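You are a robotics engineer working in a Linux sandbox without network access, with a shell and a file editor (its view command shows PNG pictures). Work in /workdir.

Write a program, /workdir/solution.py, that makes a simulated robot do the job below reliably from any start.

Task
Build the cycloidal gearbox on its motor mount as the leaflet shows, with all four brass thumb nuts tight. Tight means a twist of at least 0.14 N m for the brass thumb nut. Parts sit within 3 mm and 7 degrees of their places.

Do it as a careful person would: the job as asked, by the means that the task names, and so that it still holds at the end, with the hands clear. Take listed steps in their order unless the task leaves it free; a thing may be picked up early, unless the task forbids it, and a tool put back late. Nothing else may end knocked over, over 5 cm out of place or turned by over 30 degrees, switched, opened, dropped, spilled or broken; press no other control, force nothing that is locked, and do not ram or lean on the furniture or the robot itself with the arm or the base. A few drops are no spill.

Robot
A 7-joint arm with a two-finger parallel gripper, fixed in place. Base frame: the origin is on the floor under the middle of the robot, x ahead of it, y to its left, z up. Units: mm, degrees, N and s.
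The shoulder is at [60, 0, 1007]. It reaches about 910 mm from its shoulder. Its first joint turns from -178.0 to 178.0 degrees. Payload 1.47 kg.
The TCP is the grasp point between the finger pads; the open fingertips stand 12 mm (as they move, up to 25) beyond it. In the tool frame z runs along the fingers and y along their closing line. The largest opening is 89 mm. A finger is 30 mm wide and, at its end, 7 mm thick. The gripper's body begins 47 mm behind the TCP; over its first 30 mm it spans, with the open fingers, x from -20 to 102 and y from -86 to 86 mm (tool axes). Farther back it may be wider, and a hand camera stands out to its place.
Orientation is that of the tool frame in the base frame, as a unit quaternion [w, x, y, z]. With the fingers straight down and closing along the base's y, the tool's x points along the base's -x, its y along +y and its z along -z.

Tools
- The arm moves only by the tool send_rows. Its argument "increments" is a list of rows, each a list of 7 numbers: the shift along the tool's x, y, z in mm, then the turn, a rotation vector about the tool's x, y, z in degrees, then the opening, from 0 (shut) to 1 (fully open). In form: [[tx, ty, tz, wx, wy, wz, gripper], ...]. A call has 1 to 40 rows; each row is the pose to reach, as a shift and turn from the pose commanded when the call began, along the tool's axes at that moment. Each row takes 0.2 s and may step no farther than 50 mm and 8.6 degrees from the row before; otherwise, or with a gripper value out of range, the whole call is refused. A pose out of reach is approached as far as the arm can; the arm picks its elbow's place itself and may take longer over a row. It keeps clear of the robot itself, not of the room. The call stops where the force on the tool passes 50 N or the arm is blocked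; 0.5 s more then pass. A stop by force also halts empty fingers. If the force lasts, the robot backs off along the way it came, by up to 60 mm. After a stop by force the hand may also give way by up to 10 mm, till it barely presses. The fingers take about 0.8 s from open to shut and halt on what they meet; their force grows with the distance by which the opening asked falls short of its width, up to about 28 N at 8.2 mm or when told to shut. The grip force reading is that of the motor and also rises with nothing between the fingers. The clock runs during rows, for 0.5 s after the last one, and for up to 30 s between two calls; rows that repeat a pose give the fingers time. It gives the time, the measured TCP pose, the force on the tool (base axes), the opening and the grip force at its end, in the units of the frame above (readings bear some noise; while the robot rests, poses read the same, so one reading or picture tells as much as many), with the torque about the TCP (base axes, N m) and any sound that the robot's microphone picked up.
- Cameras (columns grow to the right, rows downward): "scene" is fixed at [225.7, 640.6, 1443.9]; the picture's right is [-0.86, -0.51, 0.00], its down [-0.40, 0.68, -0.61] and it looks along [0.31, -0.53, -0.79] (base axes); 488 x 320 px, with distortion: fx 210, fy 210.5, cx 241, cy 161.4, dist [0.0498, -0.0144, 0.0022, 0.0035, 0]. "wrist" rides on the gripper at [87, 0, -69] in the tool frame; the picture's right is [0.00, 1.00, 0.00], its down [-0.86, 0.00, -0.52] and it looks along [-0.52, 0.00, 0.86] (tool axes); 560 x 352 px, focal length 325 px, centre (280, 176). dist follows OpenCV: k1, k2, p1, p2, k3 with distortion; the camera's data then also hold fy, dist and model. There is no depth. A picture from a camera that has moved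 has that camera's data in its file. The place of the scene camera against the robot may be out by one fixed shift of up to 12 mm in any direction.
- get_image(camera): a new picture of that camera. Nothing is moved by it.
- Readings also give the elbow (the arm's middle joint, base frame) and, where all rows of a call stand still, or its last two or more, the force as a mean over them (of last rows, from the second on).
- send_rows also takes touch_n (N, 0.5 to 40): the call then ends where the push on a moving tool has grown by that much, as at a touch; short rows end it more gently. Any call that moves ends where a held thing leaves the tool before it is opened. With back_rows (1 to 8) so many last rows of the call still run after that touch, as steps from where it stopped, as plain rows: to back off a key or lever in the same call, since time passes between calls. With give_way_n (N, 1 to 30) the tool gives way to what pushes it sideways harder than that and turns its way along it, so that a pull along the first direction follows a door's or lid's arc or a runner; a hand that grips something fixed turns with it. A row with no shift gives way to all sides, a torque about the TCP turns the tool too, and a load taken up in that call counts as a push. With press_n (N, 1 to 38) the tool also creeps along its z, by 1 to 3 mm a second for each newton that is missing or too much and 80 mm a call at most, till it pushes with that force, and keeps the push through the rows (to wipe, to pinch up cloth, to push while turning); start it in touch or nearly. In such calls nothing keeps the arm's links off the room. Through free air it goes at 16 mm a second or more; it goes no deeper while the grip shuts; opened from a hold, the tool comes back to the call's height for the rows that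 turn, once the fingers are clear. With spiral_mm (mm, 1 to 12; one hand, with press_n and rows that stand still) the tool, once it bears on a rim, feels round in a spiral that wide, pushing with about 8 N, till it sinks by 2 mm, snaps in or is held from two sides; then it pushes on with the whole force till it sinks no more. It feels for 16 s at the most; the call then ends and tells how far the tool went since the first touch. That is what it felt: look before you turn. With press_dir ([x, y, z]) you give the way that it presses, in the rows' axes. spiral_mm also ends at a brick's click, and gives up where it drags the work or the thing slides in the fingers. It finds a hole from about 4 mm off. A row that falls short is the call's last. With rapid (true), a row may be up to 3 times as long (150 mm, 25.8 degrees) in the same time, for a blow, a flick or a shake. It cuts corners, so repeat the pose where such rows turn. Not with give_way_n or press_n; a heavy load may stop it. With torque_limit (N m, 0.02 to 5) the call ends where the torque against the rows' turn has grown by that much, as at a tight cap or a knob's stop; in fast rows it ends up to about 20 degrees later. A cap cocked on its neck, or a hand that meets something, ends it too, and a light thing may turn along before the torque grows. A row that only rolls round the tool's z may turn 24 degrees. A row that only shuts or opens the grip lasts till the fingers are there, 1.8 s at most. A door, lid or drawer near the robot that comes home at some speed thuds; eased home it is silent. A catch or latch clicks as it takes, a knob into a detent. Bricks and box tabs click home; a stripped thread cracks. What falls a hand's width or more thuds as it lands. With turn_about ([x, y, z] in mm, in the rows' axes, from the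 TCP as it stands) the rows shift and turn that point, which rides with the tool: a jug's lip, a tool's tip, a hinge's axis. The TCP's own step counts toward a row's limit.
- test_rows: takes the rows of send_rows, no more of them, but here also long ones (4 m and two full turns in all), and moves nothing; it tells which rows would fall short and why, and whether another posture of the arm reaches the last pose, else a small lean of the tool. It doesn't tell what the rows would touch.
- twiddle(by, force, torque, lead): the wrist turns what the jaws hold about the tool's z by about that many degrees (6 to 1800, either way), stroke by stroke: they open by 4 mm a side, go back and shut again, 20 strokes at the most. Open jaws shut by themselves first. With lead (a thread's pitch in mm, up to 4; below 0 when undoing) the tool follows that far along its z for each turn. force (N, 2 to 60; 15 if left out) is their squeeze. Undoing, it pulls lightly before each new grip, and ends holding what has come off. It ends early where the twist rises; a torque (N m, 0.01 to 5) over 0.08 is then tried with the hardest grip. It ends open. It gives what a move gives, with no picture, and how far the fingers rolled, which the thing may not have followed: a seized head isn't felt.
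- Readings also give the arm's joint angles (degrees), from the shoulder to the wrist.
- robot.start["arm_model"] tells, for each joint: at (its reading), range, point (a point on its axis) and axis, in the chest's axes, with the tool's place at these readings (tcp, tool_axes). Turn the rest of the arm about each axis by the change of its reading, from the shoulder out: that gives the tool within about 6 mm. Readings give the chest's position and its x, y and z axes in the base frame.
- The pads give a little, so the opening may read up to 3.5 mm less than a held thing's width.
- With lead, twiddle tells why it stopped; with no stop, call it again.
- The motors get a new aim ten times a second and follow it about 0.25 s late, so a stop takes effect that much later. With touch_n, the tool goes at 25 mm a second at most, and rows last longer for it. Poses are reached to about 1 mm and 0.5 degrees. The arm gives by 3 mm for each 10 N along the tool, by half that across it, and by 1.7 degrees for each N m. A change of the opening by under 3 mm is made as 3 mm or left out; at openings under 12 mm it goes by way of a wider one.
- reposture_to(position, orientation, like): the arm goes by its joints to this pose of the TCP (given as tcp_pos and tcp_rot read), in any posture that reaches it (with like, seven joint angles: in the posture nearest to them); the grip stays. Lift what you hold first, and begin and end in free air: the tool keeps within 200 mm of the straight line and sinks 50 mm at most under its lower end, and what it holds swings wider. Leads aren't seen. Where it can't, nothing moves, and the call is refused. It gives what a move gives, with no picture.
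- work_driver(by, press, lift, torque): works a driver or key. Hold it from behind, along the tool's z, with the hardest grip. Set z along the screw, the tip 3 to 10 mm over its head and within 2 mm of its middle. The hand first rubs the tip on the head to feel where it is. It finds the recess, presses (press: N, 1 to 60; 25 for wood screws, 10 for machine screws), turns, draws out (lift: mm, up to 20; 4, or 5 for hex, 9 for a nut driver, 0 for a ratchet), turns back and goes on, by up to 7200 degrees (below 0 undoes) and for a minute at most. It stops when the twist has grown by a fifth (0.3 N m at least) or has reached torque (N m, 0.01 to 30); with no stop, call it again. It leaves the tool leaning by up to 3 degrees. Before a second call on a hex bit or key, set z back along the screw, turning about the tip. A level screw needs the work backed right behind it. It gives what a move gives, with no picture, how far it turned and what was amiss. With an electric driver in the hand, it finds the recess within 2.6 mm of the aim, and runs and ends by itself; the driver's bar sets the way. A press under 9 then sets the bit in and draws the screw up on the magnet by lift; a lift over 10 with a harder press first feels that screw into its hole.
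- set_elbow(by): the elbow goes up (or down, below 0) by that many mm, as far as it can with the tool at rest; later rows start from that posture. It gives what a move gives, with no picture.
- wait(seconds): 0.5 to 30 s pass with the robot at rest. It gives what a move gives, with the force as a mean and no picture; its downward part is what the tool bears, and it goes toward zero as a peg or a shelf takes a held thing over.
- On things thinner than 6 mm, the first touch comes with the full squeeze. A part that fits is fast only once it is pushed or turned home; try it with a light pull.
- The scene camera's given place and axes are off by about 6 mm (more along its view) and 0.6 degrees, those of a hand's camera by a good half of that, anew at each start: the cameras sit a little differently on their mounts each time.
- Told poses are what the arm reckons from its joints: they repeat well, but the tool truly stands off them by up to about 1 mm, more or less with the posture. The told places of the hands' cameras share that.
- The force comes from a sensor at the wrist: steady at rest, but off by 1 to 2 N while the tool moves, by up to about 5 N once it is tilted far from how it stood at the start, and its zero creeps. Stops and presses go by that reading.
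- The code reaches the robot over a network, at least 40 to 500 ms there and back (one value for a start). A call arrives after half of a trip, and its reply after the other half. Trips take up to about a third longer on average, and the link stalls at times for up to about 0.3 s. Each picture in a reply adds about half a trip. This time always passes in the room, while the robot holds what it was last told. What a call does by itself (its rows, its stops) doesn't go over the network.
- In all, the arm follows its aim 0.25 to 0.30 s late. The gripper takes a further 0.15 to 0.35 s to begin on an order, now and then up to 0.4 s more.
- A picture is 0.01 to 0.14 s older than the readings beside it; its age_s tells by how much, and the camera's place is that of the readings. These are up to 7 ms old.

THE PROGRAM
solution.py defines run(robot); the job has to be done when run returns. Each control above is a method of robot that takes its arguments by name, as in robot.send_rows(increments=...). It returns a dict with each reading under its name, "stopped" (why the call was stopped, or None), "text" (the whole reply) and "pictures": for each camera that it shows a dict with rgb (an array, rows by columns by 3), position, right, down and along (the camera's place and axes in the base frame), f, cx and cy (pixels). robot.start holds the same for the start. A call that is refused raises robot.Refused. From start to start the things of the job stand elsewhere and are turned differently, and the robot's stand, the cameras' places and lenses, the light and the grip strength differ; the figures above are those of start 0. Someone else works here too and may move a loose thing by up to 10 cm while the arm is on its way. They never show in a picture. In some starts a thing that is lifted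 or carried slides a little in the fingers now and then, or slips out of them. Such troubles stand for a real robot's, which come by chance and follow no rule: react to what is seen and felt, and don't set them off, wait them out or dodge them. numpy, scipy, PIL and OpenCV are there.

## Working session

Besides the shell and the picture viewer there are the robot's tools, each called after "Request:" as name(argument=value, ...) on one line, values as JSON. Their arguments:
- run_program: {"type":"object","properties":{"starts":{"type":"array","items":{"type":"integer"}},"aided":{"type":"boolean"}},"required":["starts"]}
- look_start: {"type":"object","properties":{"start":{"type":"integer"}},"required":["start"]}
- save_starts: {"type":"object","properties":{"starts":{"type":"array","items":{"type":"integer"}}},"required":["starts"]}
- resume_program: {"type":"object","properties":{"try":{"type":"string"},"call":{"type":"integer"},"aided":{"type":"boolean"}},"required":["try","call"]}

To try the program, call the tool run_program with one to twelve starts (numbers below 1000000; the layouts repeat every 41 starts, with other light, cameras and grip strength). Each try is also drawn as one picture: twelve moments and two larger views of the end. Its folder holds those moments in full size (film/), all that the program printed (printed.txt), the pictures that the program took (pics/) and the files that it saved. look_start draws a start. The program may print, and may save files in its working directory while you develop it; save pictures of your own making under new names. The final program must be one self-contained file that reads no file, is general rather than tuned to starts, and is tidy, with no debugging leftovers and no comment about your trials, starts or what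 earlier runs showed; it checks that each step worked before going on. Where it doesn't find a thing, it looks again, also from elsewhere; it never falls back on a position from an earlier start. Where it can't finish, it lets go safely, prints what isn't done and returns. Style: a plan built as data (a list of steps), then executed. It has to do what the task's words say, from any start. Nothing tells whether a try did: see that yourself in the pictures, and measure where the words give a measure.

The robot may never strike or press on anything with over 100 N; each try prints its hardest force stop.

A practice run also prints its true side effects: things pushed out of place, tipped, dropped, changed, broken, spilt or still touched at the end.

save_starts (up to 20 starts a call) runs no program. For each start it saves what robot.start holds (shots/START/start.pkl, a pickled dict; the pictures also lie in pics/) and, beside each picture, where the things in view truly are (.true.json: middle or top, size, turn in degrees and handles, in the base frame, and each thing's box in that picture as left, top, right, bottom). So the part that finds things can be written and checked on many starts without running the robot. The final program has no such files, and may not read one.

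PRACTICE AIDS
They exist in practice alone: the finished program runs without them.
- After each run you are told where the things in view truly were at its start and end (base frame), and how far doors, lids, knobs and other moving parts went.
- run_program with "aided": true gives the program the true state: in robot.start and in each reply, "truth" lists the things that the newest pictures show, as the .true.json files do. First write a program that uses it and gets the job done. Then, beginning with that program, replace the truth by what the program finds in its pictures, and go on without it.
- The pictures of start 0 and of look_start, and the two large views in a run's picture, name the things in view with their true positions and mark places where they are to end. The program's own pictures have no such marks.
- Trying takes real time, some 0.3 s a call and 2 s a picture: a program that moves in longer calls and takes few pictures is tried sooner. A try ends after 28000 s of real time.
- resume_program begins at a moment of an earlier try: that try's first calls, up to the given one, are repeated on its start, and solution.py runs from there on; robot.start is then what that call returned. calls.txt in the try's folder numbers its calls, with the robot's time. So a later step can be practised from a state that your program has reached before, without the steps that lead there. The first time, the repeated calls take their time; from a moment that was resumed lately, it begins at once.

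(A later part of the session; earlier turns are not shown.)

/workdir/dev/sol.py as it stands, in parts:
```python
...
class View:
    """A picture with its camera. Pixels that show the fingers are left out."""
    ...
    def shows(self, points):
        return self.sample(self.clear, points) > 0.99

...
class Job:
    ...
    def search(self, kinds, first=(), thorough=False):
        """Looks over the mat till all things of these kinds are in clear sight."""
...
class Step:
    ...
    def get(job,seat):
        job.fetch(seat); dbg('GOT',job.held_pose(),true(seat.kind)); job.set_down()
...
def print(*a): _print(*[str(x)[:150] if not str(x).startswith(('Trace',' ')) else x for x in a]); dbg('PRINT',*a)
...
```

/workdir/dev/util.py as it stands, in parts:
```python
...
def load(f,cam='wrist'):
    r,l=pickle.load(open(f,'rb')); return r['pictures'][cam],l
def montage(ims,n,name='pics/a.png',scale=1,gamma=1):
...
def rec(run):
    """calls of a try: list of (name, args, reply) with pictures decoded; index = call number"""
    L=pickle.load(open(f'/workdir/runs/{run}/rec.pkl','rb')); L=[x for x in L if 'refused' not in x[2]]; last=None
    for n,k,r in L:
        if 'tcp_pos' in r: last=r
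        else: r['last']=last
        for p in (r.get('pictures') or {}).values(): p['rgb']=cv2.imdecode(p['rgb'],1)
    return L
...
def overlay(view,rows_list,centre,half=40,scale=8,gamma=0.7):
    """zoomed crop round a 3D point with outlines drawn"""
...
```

Request:
run_program(starts=[1,3,6,18,22,7], aided=true)

```text
start 1: the program ran to its end; ended at 770 s after 402 calls; force stops 0; side effects: none; picture: runs/024_start1/film.png
truly, at the start (base frame, mm): red cam middle [578.0, 241.0, 744.0], turned 102.0 degrees; bronze bush middle [234.0, 384.0, 744.0], turned -142.0 degrees; orange lobed disc middle [447.0, 98.0, 744.0], turned -130.0 degrees; blue cam middle [509.0, 454.0, 744.0], turned -85.0 degrees; bronze bush middle [534.0, 319.0, 744.0], turned -17.0 degrees; teal lobed disc middle [441.0, 247.0, 744.0], turned 65.0 degrees; dark output flange middle [328.0, 308.0, 766.0], turned 37.0 degrees; square gearbox cover middle [160.0, 466.0, 752.0], turned -150.0 degrees; brass thumb nut middle [469.0, 493.0, 747.0], turned -81.0 degrees; brass thumb nut middle [187.0, 572.0, 747.0], turned -105.0 degrees; brass thumb nut middle [399.0, 618.0, 747.0], turned -87.0 degrees; brass thumb nut middle [375.0, 575.0, 747.0], turned 5.0 degrees
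truly, at the end (base frame, mm): 
red cam True
bronze bush True
get blue cam: the fingers hold nothing
blue cam True
drop thumb nut: the fingers hold nothing
thumb nut True
get orange disc: no loose orange disc is found
get orange disc: no loose orange disc is found
orange disc False
bronze bush True
red cam True
thumb nut True
real s 472 cpu 61

start 3: the program ran to its end; ended at 1322 s after 647 calls; force stops 0; side effects: none; picture: runs/024_start3/film.png
truly, at the start (base frame, mm): bronze bush middle [640.0, -422.0, 744.0], turned -95.0 degrees; orange lobed disc middle [379.0, -411.0, 744.0], turned -34.0 degrees; bronze bush middle [632.0, -226.0, 744.0], turned 168.0 degrees; teal lobed disc middle [529.0, -439.0, 744.0], turned -43.0 degrees; steel ring pin middle [571.0, 138.0, 768.0], turned -75.0 degrees; steel ring pin middle [579.0, 109.0, 768.0], turned -75.0 degrees; steel ring pin middle [587.0, 80.0, 768.0], turned -75.0 degrees; steel ring pin middle [594.0, 51.0, 768.0], turned -75.0 degrees; steel ring pin middle [602.0, 146.0, 768.0], turned -75.0 degrees; steel ring pin middle [610.0, 117.0, 768.0], turned -75.0 degrees; steel ring pin middle [618.0, 88.0, 768.0], turned -75.0 degrees; steel ring pin middle [625.0, 59.0, 768.0], turned -75.0 degrees; dark output flange middle [679.0, -162.0, 766.0], turned 149.0 degrees; square gearbox cover middle [447.0, 69.0, 752.0], turned -88.0 degrees; brass thumb nut middle [444.0, -70.0, 747.0], turned -3.0 degrees; brass thumb nut middle [574.0, -44.0, 747.0], turned -20.0 degrees
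truly, at the end (base frame, mm): red cam middle [470.0, -176.0, 744.0], turned 82.0 degrees; bronze bush middle [640.0, -422.0, 744.0], turned -95.0 degrees; orange lobed disc middle [387.0, -370.0, 744.0], turned 16.0 degrees; bronze bush middle [538.0, -189.0, 812.0], turned 15.0 degrees; teal lobed disc middle [529.0, -439.0, 744.0], turned -43.0 degrees; dark output flange middle [679.0, -162.0, 766.0], turned 149.0 degrees; square gearbox cover middle [447.0, 69.0, 752.0], turned -88.0 degrees; brass thumb nut middle [444.0, -70.0, 747.0], turned -3.0 degrees; brass thumb nut middle [477.0, -309.0, 747.0], turned 38.0 degrees; brass thumb nut middle [560.0, -323.0, 747.0], turned 156.0 degrees; black relay middle [585.0, -595.0, 757.0], turned 2.0 degrees; blue processor module middle [513.0, -635.0, 749.0], turned -2.0 degrees; purple stepper driver middle [665.0, -585.0, 751.0], turned -86.0 degrees; gearbox leaflet middle [840.0, -218.0, 873.0], turned -93.0 degrees; black relay middle [585.0, -670.0, 757.0], turned -96.0 degrees; purple stepper driver middle [665.0, -643.0, 751.0], turned 95.0 degrees
get red cam: the hand met something over the red cam
get red cam: the hand met something over the red cam
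red cam False
drop bronze bush: the fingers hold nothing
get bronze bush: no loose bronze bush is found
get bronze bush: no loose bronze bush is found
bronze bush False
get blue cam: no loose blue cam is found
get blue cam: no loose blue cam is found
blue cam False
thumb nut True
get orange disc: the fingers hold nothing
orange disc True
drop bronze bush: no loose bronze bush is found
drop bronze bush: no loose bronze bush is found
drop red cam: the hand met something over the red cam
drop red cam: the hand met something over the red cam
thumb nut True
real s 914 cpu 245

start 6: the program ran to its end; ended at 1429 s after 698 calls; force stops 0; side effects: none; picture: runs/024_start6/film.png
truly, at the start (base frame, mm): red cam middle [671.0, 339.0, 744.0], turned 127.0 degrees; bronze bush middle [562.0, 68.0, 744.0], turned -25.0 degrees; orange lobed disc middle [654.0, 182.0, 744.0], turned 154.0 degrees; blue cam middle [673.0, 58.0, 744.0], turned -37.0 degrees; bronze bush middle [767.0, 121.0, 744.0], turned 128.0 degrees; teal lobed disc middle [459.0, 151.0, 744.0], turned 99.0 degrees; steel ring pin middle [427.0, 519.0, 768.0], turned -73.0 degrees; steel ring pin middle [436.0, 490.0, 768.0], turned -73.0 degrees; steel ring pin middle [445.0, 461.0, 768.0], turned -73.0 degrees; steel ring pin middle [453.0, 433.0, 768.0], turned -73.0 degrees; steel ring pin middle [458.0, 528.0, 768.0], turned -73.0 degrees; steel ring pin middle [467.0, 499.0, 768.0], turned -73.0 degrees; steel ring pin middle [475.0, 471.0, 768.0], turned -73.0 degrees; steel ring pin middle [484.0, 442.0, 768.0], turned -73.0 degrees; dark output flange middle [703.0, 264.0, 766.0], turned -37.0 degrees; square gearbox cover middle [325.0, 329.0, 752.0], turned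 171.0 degrees
truly, at the end (base frame, mm): red cam middle [539.0, 81.0, 744.0], turned 20.0 degrees; bronze bush middle [521.0, 254.0, 804.0], turned -20.0 degrees; orange lobed disc middle [611.0, 0.0, 744.0], turned 167.0 degrees; blue cam middle [545.0, 286.0, 807.0], turned 82.0 degrees; bronze bush middle [767.0, 121.0, 744.0], turned 128.0 degrees; teal lobed disc middle [459.0, 151.0, 744.0], turned 99.0 degrees; steel ring pin middle [427.0, 519.0, 768.0], turned -73.0 degrees; steel ring pin middle [436.0, 490.0, 768.0], turned -73.0 degrees; steel ring pin middle [445.0, 461.0, 768.0], turned -73.0 degrees; steel ring pin middle [453.0, 433.0, 768.0], turned -73.0 degrees; steel ring pin middle [458.0, 528.0, 768.0], turned -73.0 degrees; steel ring pin middle [467.0, 499.0, 768.0], turned -73.0 degrees; steel ring pin middle [475.0, 471.0, 768.0], turned -73.0 degrees; steel ring pin middle [484.0, 442.0, 768.0], turned -73.0 degrees; dark output flange middle [703.0, 264.0, 766.0], turned -37.0 degrees; square gearbox cover middle [325.0, 329.0, 752.0], turned 171.0 degrees
drop red cam: the fingers hold nothing
red cam True
bronze bush True
get blue cam: no loose blue cam is found
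get blue cam: no loose blue cam is found
blue cam False
get thumb nut: no loose thumb nut is found
get thumb nut: the fingers hold nothing
thumb nut False
orange disc True
get bronze bush: no loose bronze bush is found
get bronze bush: no loose bronze bush is found
bronze bush False
red cam True
drop thumb nut: no loose thumb nut is found
drop thumb nut: no loose thumb nut is found
real s 958 cpu 242

start 18: the program ran to its end; ended at 846 s after 453 calls; force stops 0; side effects: gb cam1 on the floor; picture: runs/024_start18/film.png
truly, at the start (base frame, mm): orange lobed disc middle [318.0, -220.0, 744.0], turned -146.0 degrees; blue cam middle [401.0, -482.0, 744.0], turned -153.0 degrees; bronze bush middle [591.0, -133.0, 744.0], turned 33.0 degrees; teal lobed disc middle [529.0, -326.0, 744.0], turned 138.0 degrees; steel ring pin middle [535.0, 60.0, 768.0], turned -70.0 degrees; steel ring pin middle [545.0, 32.0, 768.0], turned -70.0 degrees; steel ring pin middle [555.0, 4.0, 768.0], turned -70.0 degrees; steel ring pin middle [566.0, -25.0, 768.0], turned -70.0 degrees; steel ring pin middle [565.0, 71.0, 768.0], turned -70.0 degrees; steel ring pin middle [575.0, 43.0, 768.0], turned -70.0 degrees; steel ring pin middle [585.0, 15.0, 768.0], turned -70.0 degrees; steel ring pin middle [596.0, -14.0, 768.0], turned -70.0 degrees; dark output flange middle [531.0, -421.0, 766.0], turned 160.0 degrees; square gearbox cover middle [383.0, 83.0, 752.0], turned 87.0 degrees; brass thumb nut middle [446.0, -25.0, 747.0], turned 154.0 degrees; brass thumb nut middle [478.0, 74.0, 747.0], turned -9.0 degrees
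truly, at the end (base frame, mm): red cam middle [411.0, -386.0, 744.0], turned -98.0 degrees; orange lobed disc middle [318.0, -441.0, 744.0], turned -170.0 degrees; teal lobed disc middle [529.0, -326.0, 744.0], turned 138.0 degrees; dark output flange middle [531.0, -421.0, 766.0], turned 160.0 degrees; square gearbox cover middle [383.0, 83.0, 752.0], turned 87.0 degrees; brass thumb nut middle [446.0, -25.0, 747.0], turned 154.0 degrees; brass thumb nut middle [491.0, -15.0, 750.0], turned 137.0 degrees; brass thumb nut middle [320.0, -19.0, 747.0], turned 157.0 degrees; black relay middle [535.0, -595.0, 757.0], turned 2.0 degrees; black relay middle [535.0, -670.0, 757.0], turned -96.0 degrees
red cam True
drop bronze bush: the fingers hold nothing
bronze bush True
get blue cam: it found no way there; nothing moved
get blue cam: it found no way there; nothing moved
get blue cam: it found no way there; nothing moved
blue cam False
thumb nut True
orange disc True
bronze bush True
red cam True
get thumb nut: the fingers hold nothing
get thumb nut: the fingers hold nothing
thumb nut False
real s 568 cpu 95

start 22: the program ran to its end; ended at 785 s after 361 calls; force stops 0; side effects: none; picture: runs/024_start22/film.png
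truly, at the start (base frame, mm): red cam middle [572.0, 67.0, 744.0], turned -95.0 degrees; bronze bush middle [752.0, 2.0, 744.0], turned -48.0 degrees; orange lobed disc middle [522.0, -202.0, 744.0], turned 2.0 degrees; blue cam middle [486.0, -32.0, 744.0], turned 160.0 degrees; bronze bush middle [689.0, -147.0, 744.0], turned 73.0 degrees; teal lobed disc middle [782.0, -126.0, 744.0], turned 70.0 degrees; steel ring pin middle [353.0, 0.0, 768.0], turned 3.0 degrees; steel ring pin middle [383.0, 1.0, 768.0], turned 3.0 degrees; steel ring pin middle [413.0, 3.0, 768.0], turned 3.0 degrees; steel ring pin middle [443.0, 5.0, 768.0], turned 3.0 degrees; steel ring pin middle [351.0, 32.0, 768.0], turned 3.0 degrees; steel ring pin middle [381.0, 33.0, 768.0], turned 3.0 degrees; steel ring pin middle [411.0, 35.0, 768.0], turned 3.0 degrees; steel ring pin middle [441.0, 37.0, 768.0], turned 3.0 degrees; dark output flange middle [807.0, 107.0, 766.0], turned 5.0 degrees; square gearbox cover middle [323.0, -116.0, 752.0], turned -139.0 degrees
truly, at the end (base frame, mm): 
red cam True
bronze bush True
drop blue cam: the fingers hold nothing
blue cam True
thumb nut True
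get orange disc: no loose orange disc is found
get orange disc: no loose orange disc is found
orange disc False
bronze bush True
red cam True
thumb nut True
real s 474 cpu 51

start 7: the program ran to its end; ended at 1228 s after 608 calls; force stops 0; side effects: gb cam0 on the floor; gb nut3 on the floor; picture: runs/024_start7/film.png
truly, at the start (base frame, mm): red cam middle [819.0, 162.0, 744.0], turned -68.0 degrees; bronze bush middle [764.0, 322.0, 744.0], turned -34.0 degrees; orange lobed disc middle [684.0, 297.0, 744.0], turned 122.0 degrees; blue cam middle [851.0, 284.0, 744.0], turned 1.0 degrees; bronze bush middle [590.0, 202.0, 744.0], turned 91.0 degrees; teal lobed disc middle [626.0, 128.0, 744.0], turned 18.0 degrees; square gearbox cover middle [460.0, 319.0, 752.0], turned 102.0 degrees; brass thumb nut middle [354.0, 521.0, 747.0], turned -111.0 degrees; brass thumb nut middle [288.0, 505.0, 747.0], turned -153.0 degrees; brass thumb nut middle [380.0, 392.0, 747.0], turned -171.0 degrees; brass thumb nut middle [654.0, 452.0, 747.0], turned 96.0 degrees
truly, at the end (base frame, mm): bronze bush middle [307.0, 426.0, 744.0], turned -75.0 degrees; orange lobed disc middle [686.0, 420.0, 744.0], turned -178.0 degrees; steel ring pin middle [446.0, 528.0, 768.0], turned -60.0 degrees; steel ring pin middle [474.0, 544.0, 768.0], turned -60.0 degrees; steel ring pin middle [489.0, 518.0, 768.0], turned -60.0 degrees; dark output flange middle [682.0, 510.0, 766.0], turned -128.0 degrees; square gearbox cover middle [460.0, 319.0, 752.0], turned 102.0 degrees; brass thumb nut middle [353.0, 522.0, 747.0], turned -120.0 degrees; brass thumb nut middle [288.0, 505.0, 747.0], turned -153.0 degrees; brass thumb nut middle [380.0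, 392.0, 747.0], turned -171.0 degrees; gearbox leaflet middle [753.0, 646.0, 873.0], turned -46.0 degrees; wooden pin block middle [482.0, 497.0, 750.0], turned -60.0 degrees
get red cam: no loose red cam is found
get red cam: no loose red cam is found
red cam False
drop bronze bush: the fingers hold nothing
bronze bush True
blue cam True
thumb nut True
get orange disc: the hand met something over the orange disc
get orange disc: the hand met something over the orange disc
orange disc False
get bronze bush: the hand met something over the bronze bush
bronze bush True
drop red cam: no loose red cam is found
drop red cam: no loose red cam is found
get thumb nut: the fingers hold nothing
get thumb nut: the hand cannot get at the thumb nut
thumb nut False
real s 799 cpu 188
```

```bash
cd /workdir && cat > dev/drops.py <<'E'
import sys,re,glob,numpy as np
for f in sorted(glob.glob(f'/workdir/runs/{sys.argv[1]}*/log.txt')):
    log=open(f).read(); M=np.array(re.search(r'mount \[([^\]]*)\]',log)[1].split(),float); print('==',f.split('/')[3],M.round())
    for m in re.finditer(r'@(\d+) DROP (\w+ \w+) ([\d.]+) \[([^\]]*)\] -> (.*)',log):
        rest=log[m.end():]; e=re.search(r'@(\d+) PRINT \w+ \w+ (True|False)',rest); seg=rest[:e.start()]
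        at=np.array(m[4].split(),float).round().astype(int)
        print(m[1],m[2][:6],at[:2],m[5].replace(', ',','),e[2],'A:',''.join(x[0] for x in re.findall(r' A (True|False)',seg)),'n',int(e[1])-int(m[1]))
E
python3 dev/drops.py 024
```

```text
== 024_start1 [416. 416. 740. 315.]
49 red ca [447 384] [447,382,804]t0 True A: FF n 42
104 bronze [458 382] [571,267,744]t180 [234,384,744]t0 True A: F n 21
138 blue c [424 422]  True A: TFF n 64
228 thumb  [433 529] [399,618,747]t0 [584,419,747]t0 True A: F n 21
262 orange [420 392] [421,419,806]t0 False A:  n 28
305 bronze [447 378] [530,297,744]t180 [234,384,744]t0 True A: F n 21
344 red ca [513 196]  True A: F n 21
381 thumb  [531 132]  True A: F n 21
== 024_start18 [ 487. -149.  741.  270.]
51 red ca [ 403 -297] [403,-298,744]t0 True A: F n 23
99 bronze [ 598 -204] [608,-182,744]t180 True A: F n 21
133 blue c [ 469 -220] [473,-313,748]t90 False A: T n 32
179 thumb  [ 512 -108] [477,-106,807]t180 [446,-25,747]t0 True A: FF n 40
232 orange [ 330 -214] [332,-212,744]t0 True A: F n 18
268 bronze [ 478 -175] [466,-227,747]t15 True A: FF n 42
326 red ca [ 386 -353] [383,-352,744]t0 True A: F n 23
365 thumb  [511  38] [491,-15,750]t90 [446,-25,747]t0 False A: TT n 85
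== 024_start22 [600. -13. 741.   0.]
64 red ca [551  44] [532,90,744]t180 True A: F n 21
98 bronze [651 -89] [651,-89,744]t0 [752,2,744]t0 True A: F n 23
148 blue c [548 -79] [499,-80,744]t0 True A: F n 23
186 thumb  [547 -65] [516,-167,751]t148 [299,51,747]t0 True A: F n 21
221 orange [599 -20]  False A:  n 28
264 bronze [601 -41]  True A: F n 21
301 red ca [525  74]  True A: F n 21
340 thumb  [542 -63]  True A: F n 21
== 024_start3 [ 538. -150.  740.  270.]
49 red ca [ 469 -173] [470,-176,744]t0 False A: FF n 21
97 bronze [ 547 -159] [539,-188,812]t94 [640,-422,744]t0 False A:  n 167
276 blue c [ 528 -206] [354,-567,748]t90 False A:  n 28
316 thumb  [ 577 -184] [578,-171,807]t180 [622,-84,747]t0 True A: FF n 40
369 orange [ 423 -339]  True A: FF n 33
626 thumb  [ 461 -294] [460,-294,747]t180 [560,-323,747]t0 True A: F n 21
== 024_start6 [522. 309. 741. 315.]
61 red ca [604 302] [669,370,744]t0 True A: FF n 40
114 bronze [559  84] [557,83,744]t0 [767,121,744]t0 True A: F n 23
150 blue c [536 287] [549,280,808]t89 False A:  n 160
323 thumb  [626 354]  False A: T n 77
413 orange [639 197] [651,251,753]t164 True A: F n 18
447 bronze [528 256] [521,254,804]t0 [767,121,744]t0 False A:  n 110
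572 red ca [412 378] [413,374,744]t0 True A: F n 21
== 024_start7 [592. 379. 740. 315.]
64 red ca [550 386] [244,952,12]t91 False A:  n 92
188 bronze [404 406] [404,406,744]t0 [590,202,744]t0 True A: F n 21
238 blue c [554 299] [555,299,744]t0 True A: F n 21
288 thumb  [573 401] [548,444,750]t161 [380,392,747]t0 True A: F n 21
322 orange [665 314] [686,420,744]t180 False A: FF n 13
351 bronze [508 394]  True A: FF n 30
540 thumb  [428 444] [380,392,747]t0 [353,522,747]t0 False A: TT n 68
```

```bash
cd /workdir && cat > dev/seg.sh <<'E'
#!/bin/bash
# seg.sh RUN a b [width]: log between calls
awk -v a=$2 -v b=$3 '{n=$1; gsub(/[@#]/,"",n); if (n+0>=a && n+0<=b) print}' /workdir/runs/$1/log.txt | sed -E 's/array\(//g; s/np.float64\(//g; s/([0-9]\.[0-9]{1})[0-9]+/\1/g; s/[(),]//g; s/ +/ /g; s/ send t[0-9.]+//; s/ Mz[-0-9.]+//' | cut -c1-${4:-150}
E
chmod +x dev/seg.sh; dev/seg.sh 024_start18 133 166; dev/seg.sh 024_start18 365 400; dev/seg.sh 024_start3 49 70 | grep -v "j7=[-0-9.]* $"; dev/seg.sh 024_start7 322 335 | grep -v "j7=[-0-9.]* $"
```

```text
@133 DROP blue cam 0.7 [ 469.3 -220.3 949.4] -> [473 -313 748]t90
@133 --- step 50 get blue cam
 #134 [476.6 -224.8 1058.6] F[0.0 0.1 -0.1] w88.8 j3=-12.8 j7=4.9 
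 #136 [426.6 58.5 1055.8] F[0.3 0.1 -0.1] w88.8 j3=4.3 j7=-2.4 
 #138 [552.7 51.2 1059.0] F[0.1 -0.1 -0.1] w88.8 j3=4.1 j7=-1.3 
 #140 [600.5 -139.7 1056.8] F[0.3 0.2 -0.3] w88.8 j3=-5.7 j7=0.1 
 #142 [516.2 -348.3 1054.9] F[0.0 -0.1 0.2] w88.8 j3=-17.1 j7=1.3 
 #144 [375.8 -377.8 1058.5] F[0.3 0.0 -0.3] w88.8 j3=-20.8 j7=6.9 
 #146 [381.8 -173.5 1054.8] F[0.0 -0.4 0.0] w88.8 j3=-8.3 j7=5.9 
@147 search ['blue c*' 472 -311 0.6]
 #148 [442.2 -288.1 949.4] F[0.1 -0.1 -0.1] w88.8 j3=-15.9 j7=6.6 
 #149 [441.8 -288.9 877.1] F[0.2 -0.3 -0.2] w88.8 j3=-18.9 j7=1.1 {'touch_n': 10} 
@150 look [0.2 0.6]
@150 A True [ 472.5 -312.0 740.5 122.0]
@150 take [ 472.5 -312.0 740.5 122.0] roll 158.6 tilt 0 -60 False room 3.1 30
 #151 [442.1 -289.2 950.5] F[0.1 0.0 0.0] w88.8 j3=-16.3 j7=6.5 
 #152 [453.8 -295.8 949.5] F[0.0 0.0 0.0] w88.8 j3=-42.4 j7=-97.9 
 #153 [466.7 -301.7 950.2] F[0.1 0.0 -0.1] w88.8 j3=-33.5 j7=-162.4 
 #154 repo t301.0 [466.4 -301.7 950.1] F[0.1 -0.1 0.0] w88.8 j3=-0.5 j7=-158.9 
 #155 [466.3 -301.7 949.7] F[0.0 -0.1 -0.5] w88.8 j3=-0.6 j7=-158.9 
 #156 [466.9 -303.7 827.4] F[0.1 -0.1 0.0] w30.0 j3=-0.7 j7=-159.1 
 #157 [466.3 -302.2 767.0] F[-0.1 -0.2 0.0] w30.0 j3=-0.4 j7=-159.0 {'touch_n': 4} 
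 #158 [466.1 -302.4 767.0] F[0.0 0.0 -0.2] w15.9 j3=-0.7 j7=-158.2 
 #159 [466.4 -302.2 787.8] F[0.0 -0.3 0.0] w15.9 j3=-0.6 j7=-158.2 {'touch_n': 15} 
 #160 [466.4 -302.1 826.7] F[-0.2 -0.1 -0.1] w15.9 j3=-0.4 j7=-158.1 
 #161 [465.9 -302.5 950.3] F[-0.2 -0.1 0.0] w15.9 j3=-0.3 j7=-158.7 
 #162 [489.5 -70.4 950.2] F[0.1 -0.2 0.1] w15.9 j3=11.0 j7=-52.4 
 #163 [516.1 161.4 948.7] F[0.1 -0.4 -0.1] w15.9 j3=102.4 j7=93.1 
@163 REFUSED reposture_to it found no way there; nothing moved
@163 PRINT get blue cam: it found no way there; nothing moved
 #164 [515.1 161.6 949.7] F[0.2 -0.3 0.1] w15.9 j3=101.4 j7=93.9 
@164 REFUSED reposture_to it found no way there; nothing moved
@164 PRINT get blue cam: it found no way there; nothing moved
 #165 [514.2 162.2 950.5] F[0.0 -0.2 0.1] w15.9 j3=100.8 j7=93.5 
@165 REFUSED reposture_to it found no way there; nothing moved
@165 PRINT get blue cam: it found no way there; nothing moved
@165 PRINT blue cam False
@165 --- step 50 drop thumb nut
 #166 [477.6 74.1 949.6] F[-0.2 0.1 -0.1] w88.5 j3=38.1 j7=-5.1 
@365 DROP thumb nut 0.3 [511.2 37.6 949.9] -> [491 -15 750]t90 [446 -25 747]t0
@365 --- step 50 get thumb nut
 #366 [525.1 38.2 1058.2] F[-0.2 -0.5 0.4] w88.8 j3=13.3 j7=-5.3 
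 #368 [520.5 -109.8 1058.9] F[-0.5 -0.6 0.3] w88.8 j3=5.2 j7=-2.1 
 #370 [426.0 58.5 1054.7] F[-0.4 -0.3 0.4] w88.8 j3=11.7 j7=-7.5 
 #372 [553.3 49.8 1058.6] F[-0.3 -0.3 0.4] w88.8 j3=13.2 j7=-4.1 
 #374 [599.3 -139.5 1057.5] F[-0.3 -0.3 0.6] w88.8 j3=4.1 j7=-0.8 
 #376 [517.0 -348.9 1055.4] F[-0.5 -0.4 0.7] w88.8 j3=-7.8 j7=1.0 
 #378 [375.7 -378.2 1058.6] F[-0.2 -0.2 0.3] w88.8 j3=-10.6 j7=3.1 
 #380 [381.7 -173.8 1055.0] F[-0.4 -0.4 0.4] w88.8 j3=-1.1 j7=0.8 
@381 search ['thumb ' 335 -428 0.6]
 #382 [315.1 -395.8 950.6] F[-0.3 -0.3 0.7] w88.8 j3=-13.7 j7=7.1 
 #383 [314.0 -395.5 885.7] F[-0.4 -0.1 0.5] w88.8 j3=-15.4 j7=6.1 {'touch_n': 10} 
@384 look [0.5 0.6]
@384 A True [ 335.8 -437.3 749.5 99.1]
@384 take [ 335.8 -437.3 749.5 99.1] roll -22.7 tilt 0 -60 False room 2.0 34
 #385 [314.5 -395.5 950.4] F[-0.4 -0.3 0.1] w88.8 j3=-14.0 j7=7.3 
 #386 [336.9 -446.5 949.5] F[-0.5 -0.1 0.1] w88.8 j3=-13.2 j7=20.6 
 #387 [337.1 -445.6 836.1] F[-0.8 0.0 0.1] w33.6 j3=-10.0 j7=19.2 
 #388 [337.3 -446.2 776.1] F[-0.4 -0.3 0.3] w33.6 j3=-9.2 j7=17.9 {'touch_n': 4} 
 #389 [337.4 -446.1 776.2] F[-0.4 0.0 0.3] w0.0 j3=-9.4 j7=18.4 
@389 PRINT get thumb nut: the fingers hold nothing
 #390 [337.0 -446.0 836.7] F[-0.5 -0.1 0.2] w0.0 j3=-10.8 j7=19.5 {'touch_n': 25} 
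 #391 [337.3 -446.8 950.1] F[-0.6 -0.2 0.5] w88.8 j3=-12.3 j7=20.8 
 #392 [329.9 -434.9 1058.0] F[-0.6 0.0 0.4] w88.8 j3=-13.0 j7=3.3 
 #394 [524.2 38.3 1058.7] F[-0.6 -0.1 0.2] w88.8 j3=14.2 j7=-5.6 
 #396 [426.9 58.7 1055.0] F[-0.4 0.0 0.4] w88.8 j3=14.4 j7=-9.0 
 #398 [553.1 50.8 1058.0] F[-0.5 0.1 0.3] w88.8 j3=16.9 j7=-5.3 
 #400 [597.8 -140.0 1055.7] F[-0.6 0.1 0.5] w88.8 j3=7.5 j7=-1.5 
@49 DROP red cam 0.5 [ 468.6 -173. 950. ] -> [470 -176 744]t0
@49 --- step 50 get red cam
@51 search ['red ca*' 470 -179 0.8]
 #53 [435.4 -164.7 877.0] F[-0.1 0.3 -0.3] w88.8 j3=-1.4 j7=2.0 {'touch_n': 10} 
@54 look [0.8 0.7]
@54 A False [ 469.7 -176.7 740.3 86.7]
@54 take [ 469.7 -176.7 740.3 86.7] roll -149.9 tilt 0 0 True room -3.5 23
 #60 [469.8 -175.3 824.3] F[0.1 0.0 -0.2] w22.4 j3=17.7 j7=152.8 {'touch_n': 4} row 1: TOUCH
@60 PRINT get red cam: the hand met something over the red cam
 #61 [470.0 -175.8 885.1] F[0.1 -0.2 -0.7] w22.4 j3=17.5 j7=150.2 {'touch_n': 25} 
 #64 [434.4 -161.1 876.6] F[0.3 0.1 -0.1] w88.8 j3=-7.5 j7=10.2 {'touch_n': 10} 
@65 look [0.7 0.8]
@65 A False [ 469.5 -176.9 740.3 72.5]
@65 take [ 469.5 -176.9 740.3 72.5] roll 25.8 tilt 0 0 True room -2.7 30
 #69 [469.5 -177.3 797.9] F[-0.4 0.3 0.7] w29.6 j3=-19.5 j7=-31.5 {'touch_n': 4} row 2: TOUCH
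@69 PRINT get red cam: the hand met something over the red cam
 #70 [470.2 -177.2 858.0] F[0.3 0.1 -0.3] w29.6 j3=-20.6 j7=-28.5 {'touch_n': 25} 
@70 PRINT red cam False
@70 --- step 50 drop bronze bush
@322 DROP orange disc 0.2 [665.4 314.3 950. ] -> [686 420 744]t180
@322 --- step 50 get orange disc
@324 search ['orange' 683 418 0.8]
@326 look [0.9]
@326 A False [685.3 418.7 740.1 27.1]
@326 take [685.3 418.7 740.1 27.1] roll -6.6 tilt -25 0 False room 4.2 70.6
 #328 [690.8 422.3 783.0] F[0.7 1.0 1.6] w70.9 j3=-9.4 j7=3.3 {'touch_n': 4} row 3: TOUCH
@328 PRINT get orange disc: the hand met something over the orange disc
 #329 [690.4 421.4 843.7] F[-0.3 0.5 1.1] w70.9 j3=-10.1 j7=3.7 {'touch_n': 25} 
@332 look [0.9]
@332 A False [684.9 419.0 740.1 27.7 ]
@332 take [684.9 419.0 740.1 27.7 ] roll -6.1 tilt -25 0 False room 4.3 70.6
 #334 [691.2 422.2 782.3] F[1.2 1.2 2.0] w70.9 j3=-8.3 j7=4.3 {'touch_n': 4} row 3: TOUCH
@334 PRINT get orange disc: the hand met something over the orange disc
 #335 [690.9 421.4 842.3] F[-0.1 0.5 1.1] w70.9 j3=-8.4 j7=4.3 {'touch_n': 25} 
@335 PRINT orange disc False
@335 --- step 50 drop bronze bush
```

```bash
cd /workdir && cat > dev/strays.py <<'E'
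# collects pictures taken after drops, with the true place of the dropped part
import sys,re; sys.path.insert(0,'/workdir/dev')
from util import *
out=[]
for d in sorted(glob.glob(f'/workdir/runs/{sys.argv[1]}*')):
    run=d.split('/')[-1]; log=open(d+'/log.txt').read(); L=rec(run); st=pickle.load(open(sorted(glob.glob(d+'/state_3?.pkl'))[0],'rb'))
    for m in re.finditer(r'@(\d+) DROP (\w+ \w+) ([\d.]+) \[([^\]]*)\] -> (.*)',log):
        a=int(m[1]); rest=log[m.end():]; b=int(re.search(r'@(\d+) (take|PRINT)',rest)[1]); w=m[2].split()
        before=[t['centre'] for n,k,r in L if r.get('n',0)<a-3 for t in r.get('truth') or []]
        T=[t for n,k,r in L if a<r.get('n',0)<=b for t in r.get('truth') or [] if w[0] in t['name'] and w[1] in t['name'] and t['centre'] not in before]
        if not T: print('none',run,a,m[2]); continue
        P=[(r['n'],{**r['pictures']['wrist'],'rgb':cv2.imencode('.png',r['pictures']['wrist']['rgb'])[1]},r.get('truth')) for n,k,r in L if n=='get_image' and a<r['n']<=b and 'wrist' in r['pictures']][:8]
        out.append(dict(run=run,n=a,kind=m[2],true=T[-1],pics=P,lens=st['lens'],state=st))
        print(len(out)-1,run,a,m[2],T[-1]['centre'],T[-1]['tilt'],len(P))
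pickle.dump(out,open(f'/workdir/dev/strays_{sys.argv[1]}.pkl','wb'))
E
python3 dev/strays.py 024 | awk '$(NF-1)!=0 && $(NF-1)!=180 || $(NF-2)+0>750 || $1=="none"'
python3 - <<'E'
import sys; sys.path.insert(0,'/workdir/dev')
from util import *; import sol as S
D=pickle.load(open('dev/strays_024.pkl','rb')); ims=[]
for d in D:
    c=np.array(d['true']['centre'])
    if d['true']['tilt'] in(0,180) and c[2]<750: continue
    vs=[S.View({**p,'rgb':cv2.imdecode(p['rgb'],1)},d['lens'],88.8) for n,p,t in d['pics']]
    vs=sorted([v for v in vs if v.shows(c[None])[0]],key=lambda v:np.linalg.norm(v.place-c))
    for v in vs[:2]: ims.append(overlay(v,[],c,half=32,scale=3,gamma=1))
montage(ims,8)
E
```

```text
0 024_start1 49 red cam [447.0, 382.0, 804.0] 0 2
2 024_start1 138 blue cam [419.0, 549.0, 748.0] 90 8
4 024_start1 262 orange disc [421.0, 419.0, 806.0] 0 7
none 024_start1 344 red cam
none 024_start1 381 thumb nut
8 024_start18 133 blue cam [473.0, -313.0, 748.0] 90 8
9 024_start18 179 thumb nut [477.0, -106.0, 807.0] 180 2
11 024_start18 268 bronze bush [466.0, -227.0, 747.0] 15 2
13 024_start18 365 thumb nut [491.0, -15.0, 750.0] 90 8
17 024_start22 186 thumb nut [516.0, -167.0, 751.0] 148 2
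18 024_start22 221 orange disc [603.0, -19.0, 806.0] 0 7
none 024_start22 264 bronze bush
none 024_start22 301 red cam
none 024_start22 340 thumb nut
20 024_start3 97 bronze bush [539.0, -188.0, 812.0] 94 8
21 024_start3 276 blue cam [354.0, -567.0, 748.0] 90 7
22 024_start3 316 thumb nut [578.0, -171.0, 807.0] 180 2
none 024_start3 369 orange disc
26 024_start6 150 blue cam [533.0, 266.0, 808.0] 90 8
none 024_start6 323 thumb nut
27 024_start6 413 orange disc [651.0, 251.0, 753.0] 164 2
28 024_start6 447 bronze bush [521.0, 254.0, 804.0] 0 8
30 024_start7 64 red cam [242.0, 955.0, 8.0] 90 7
33 024_start7 288 thumb nut [548.0, 444.0, 750.0] 161 2
35 024_start7 351 bronze bush [514.0, 397.0, 749.0] 23 2
```

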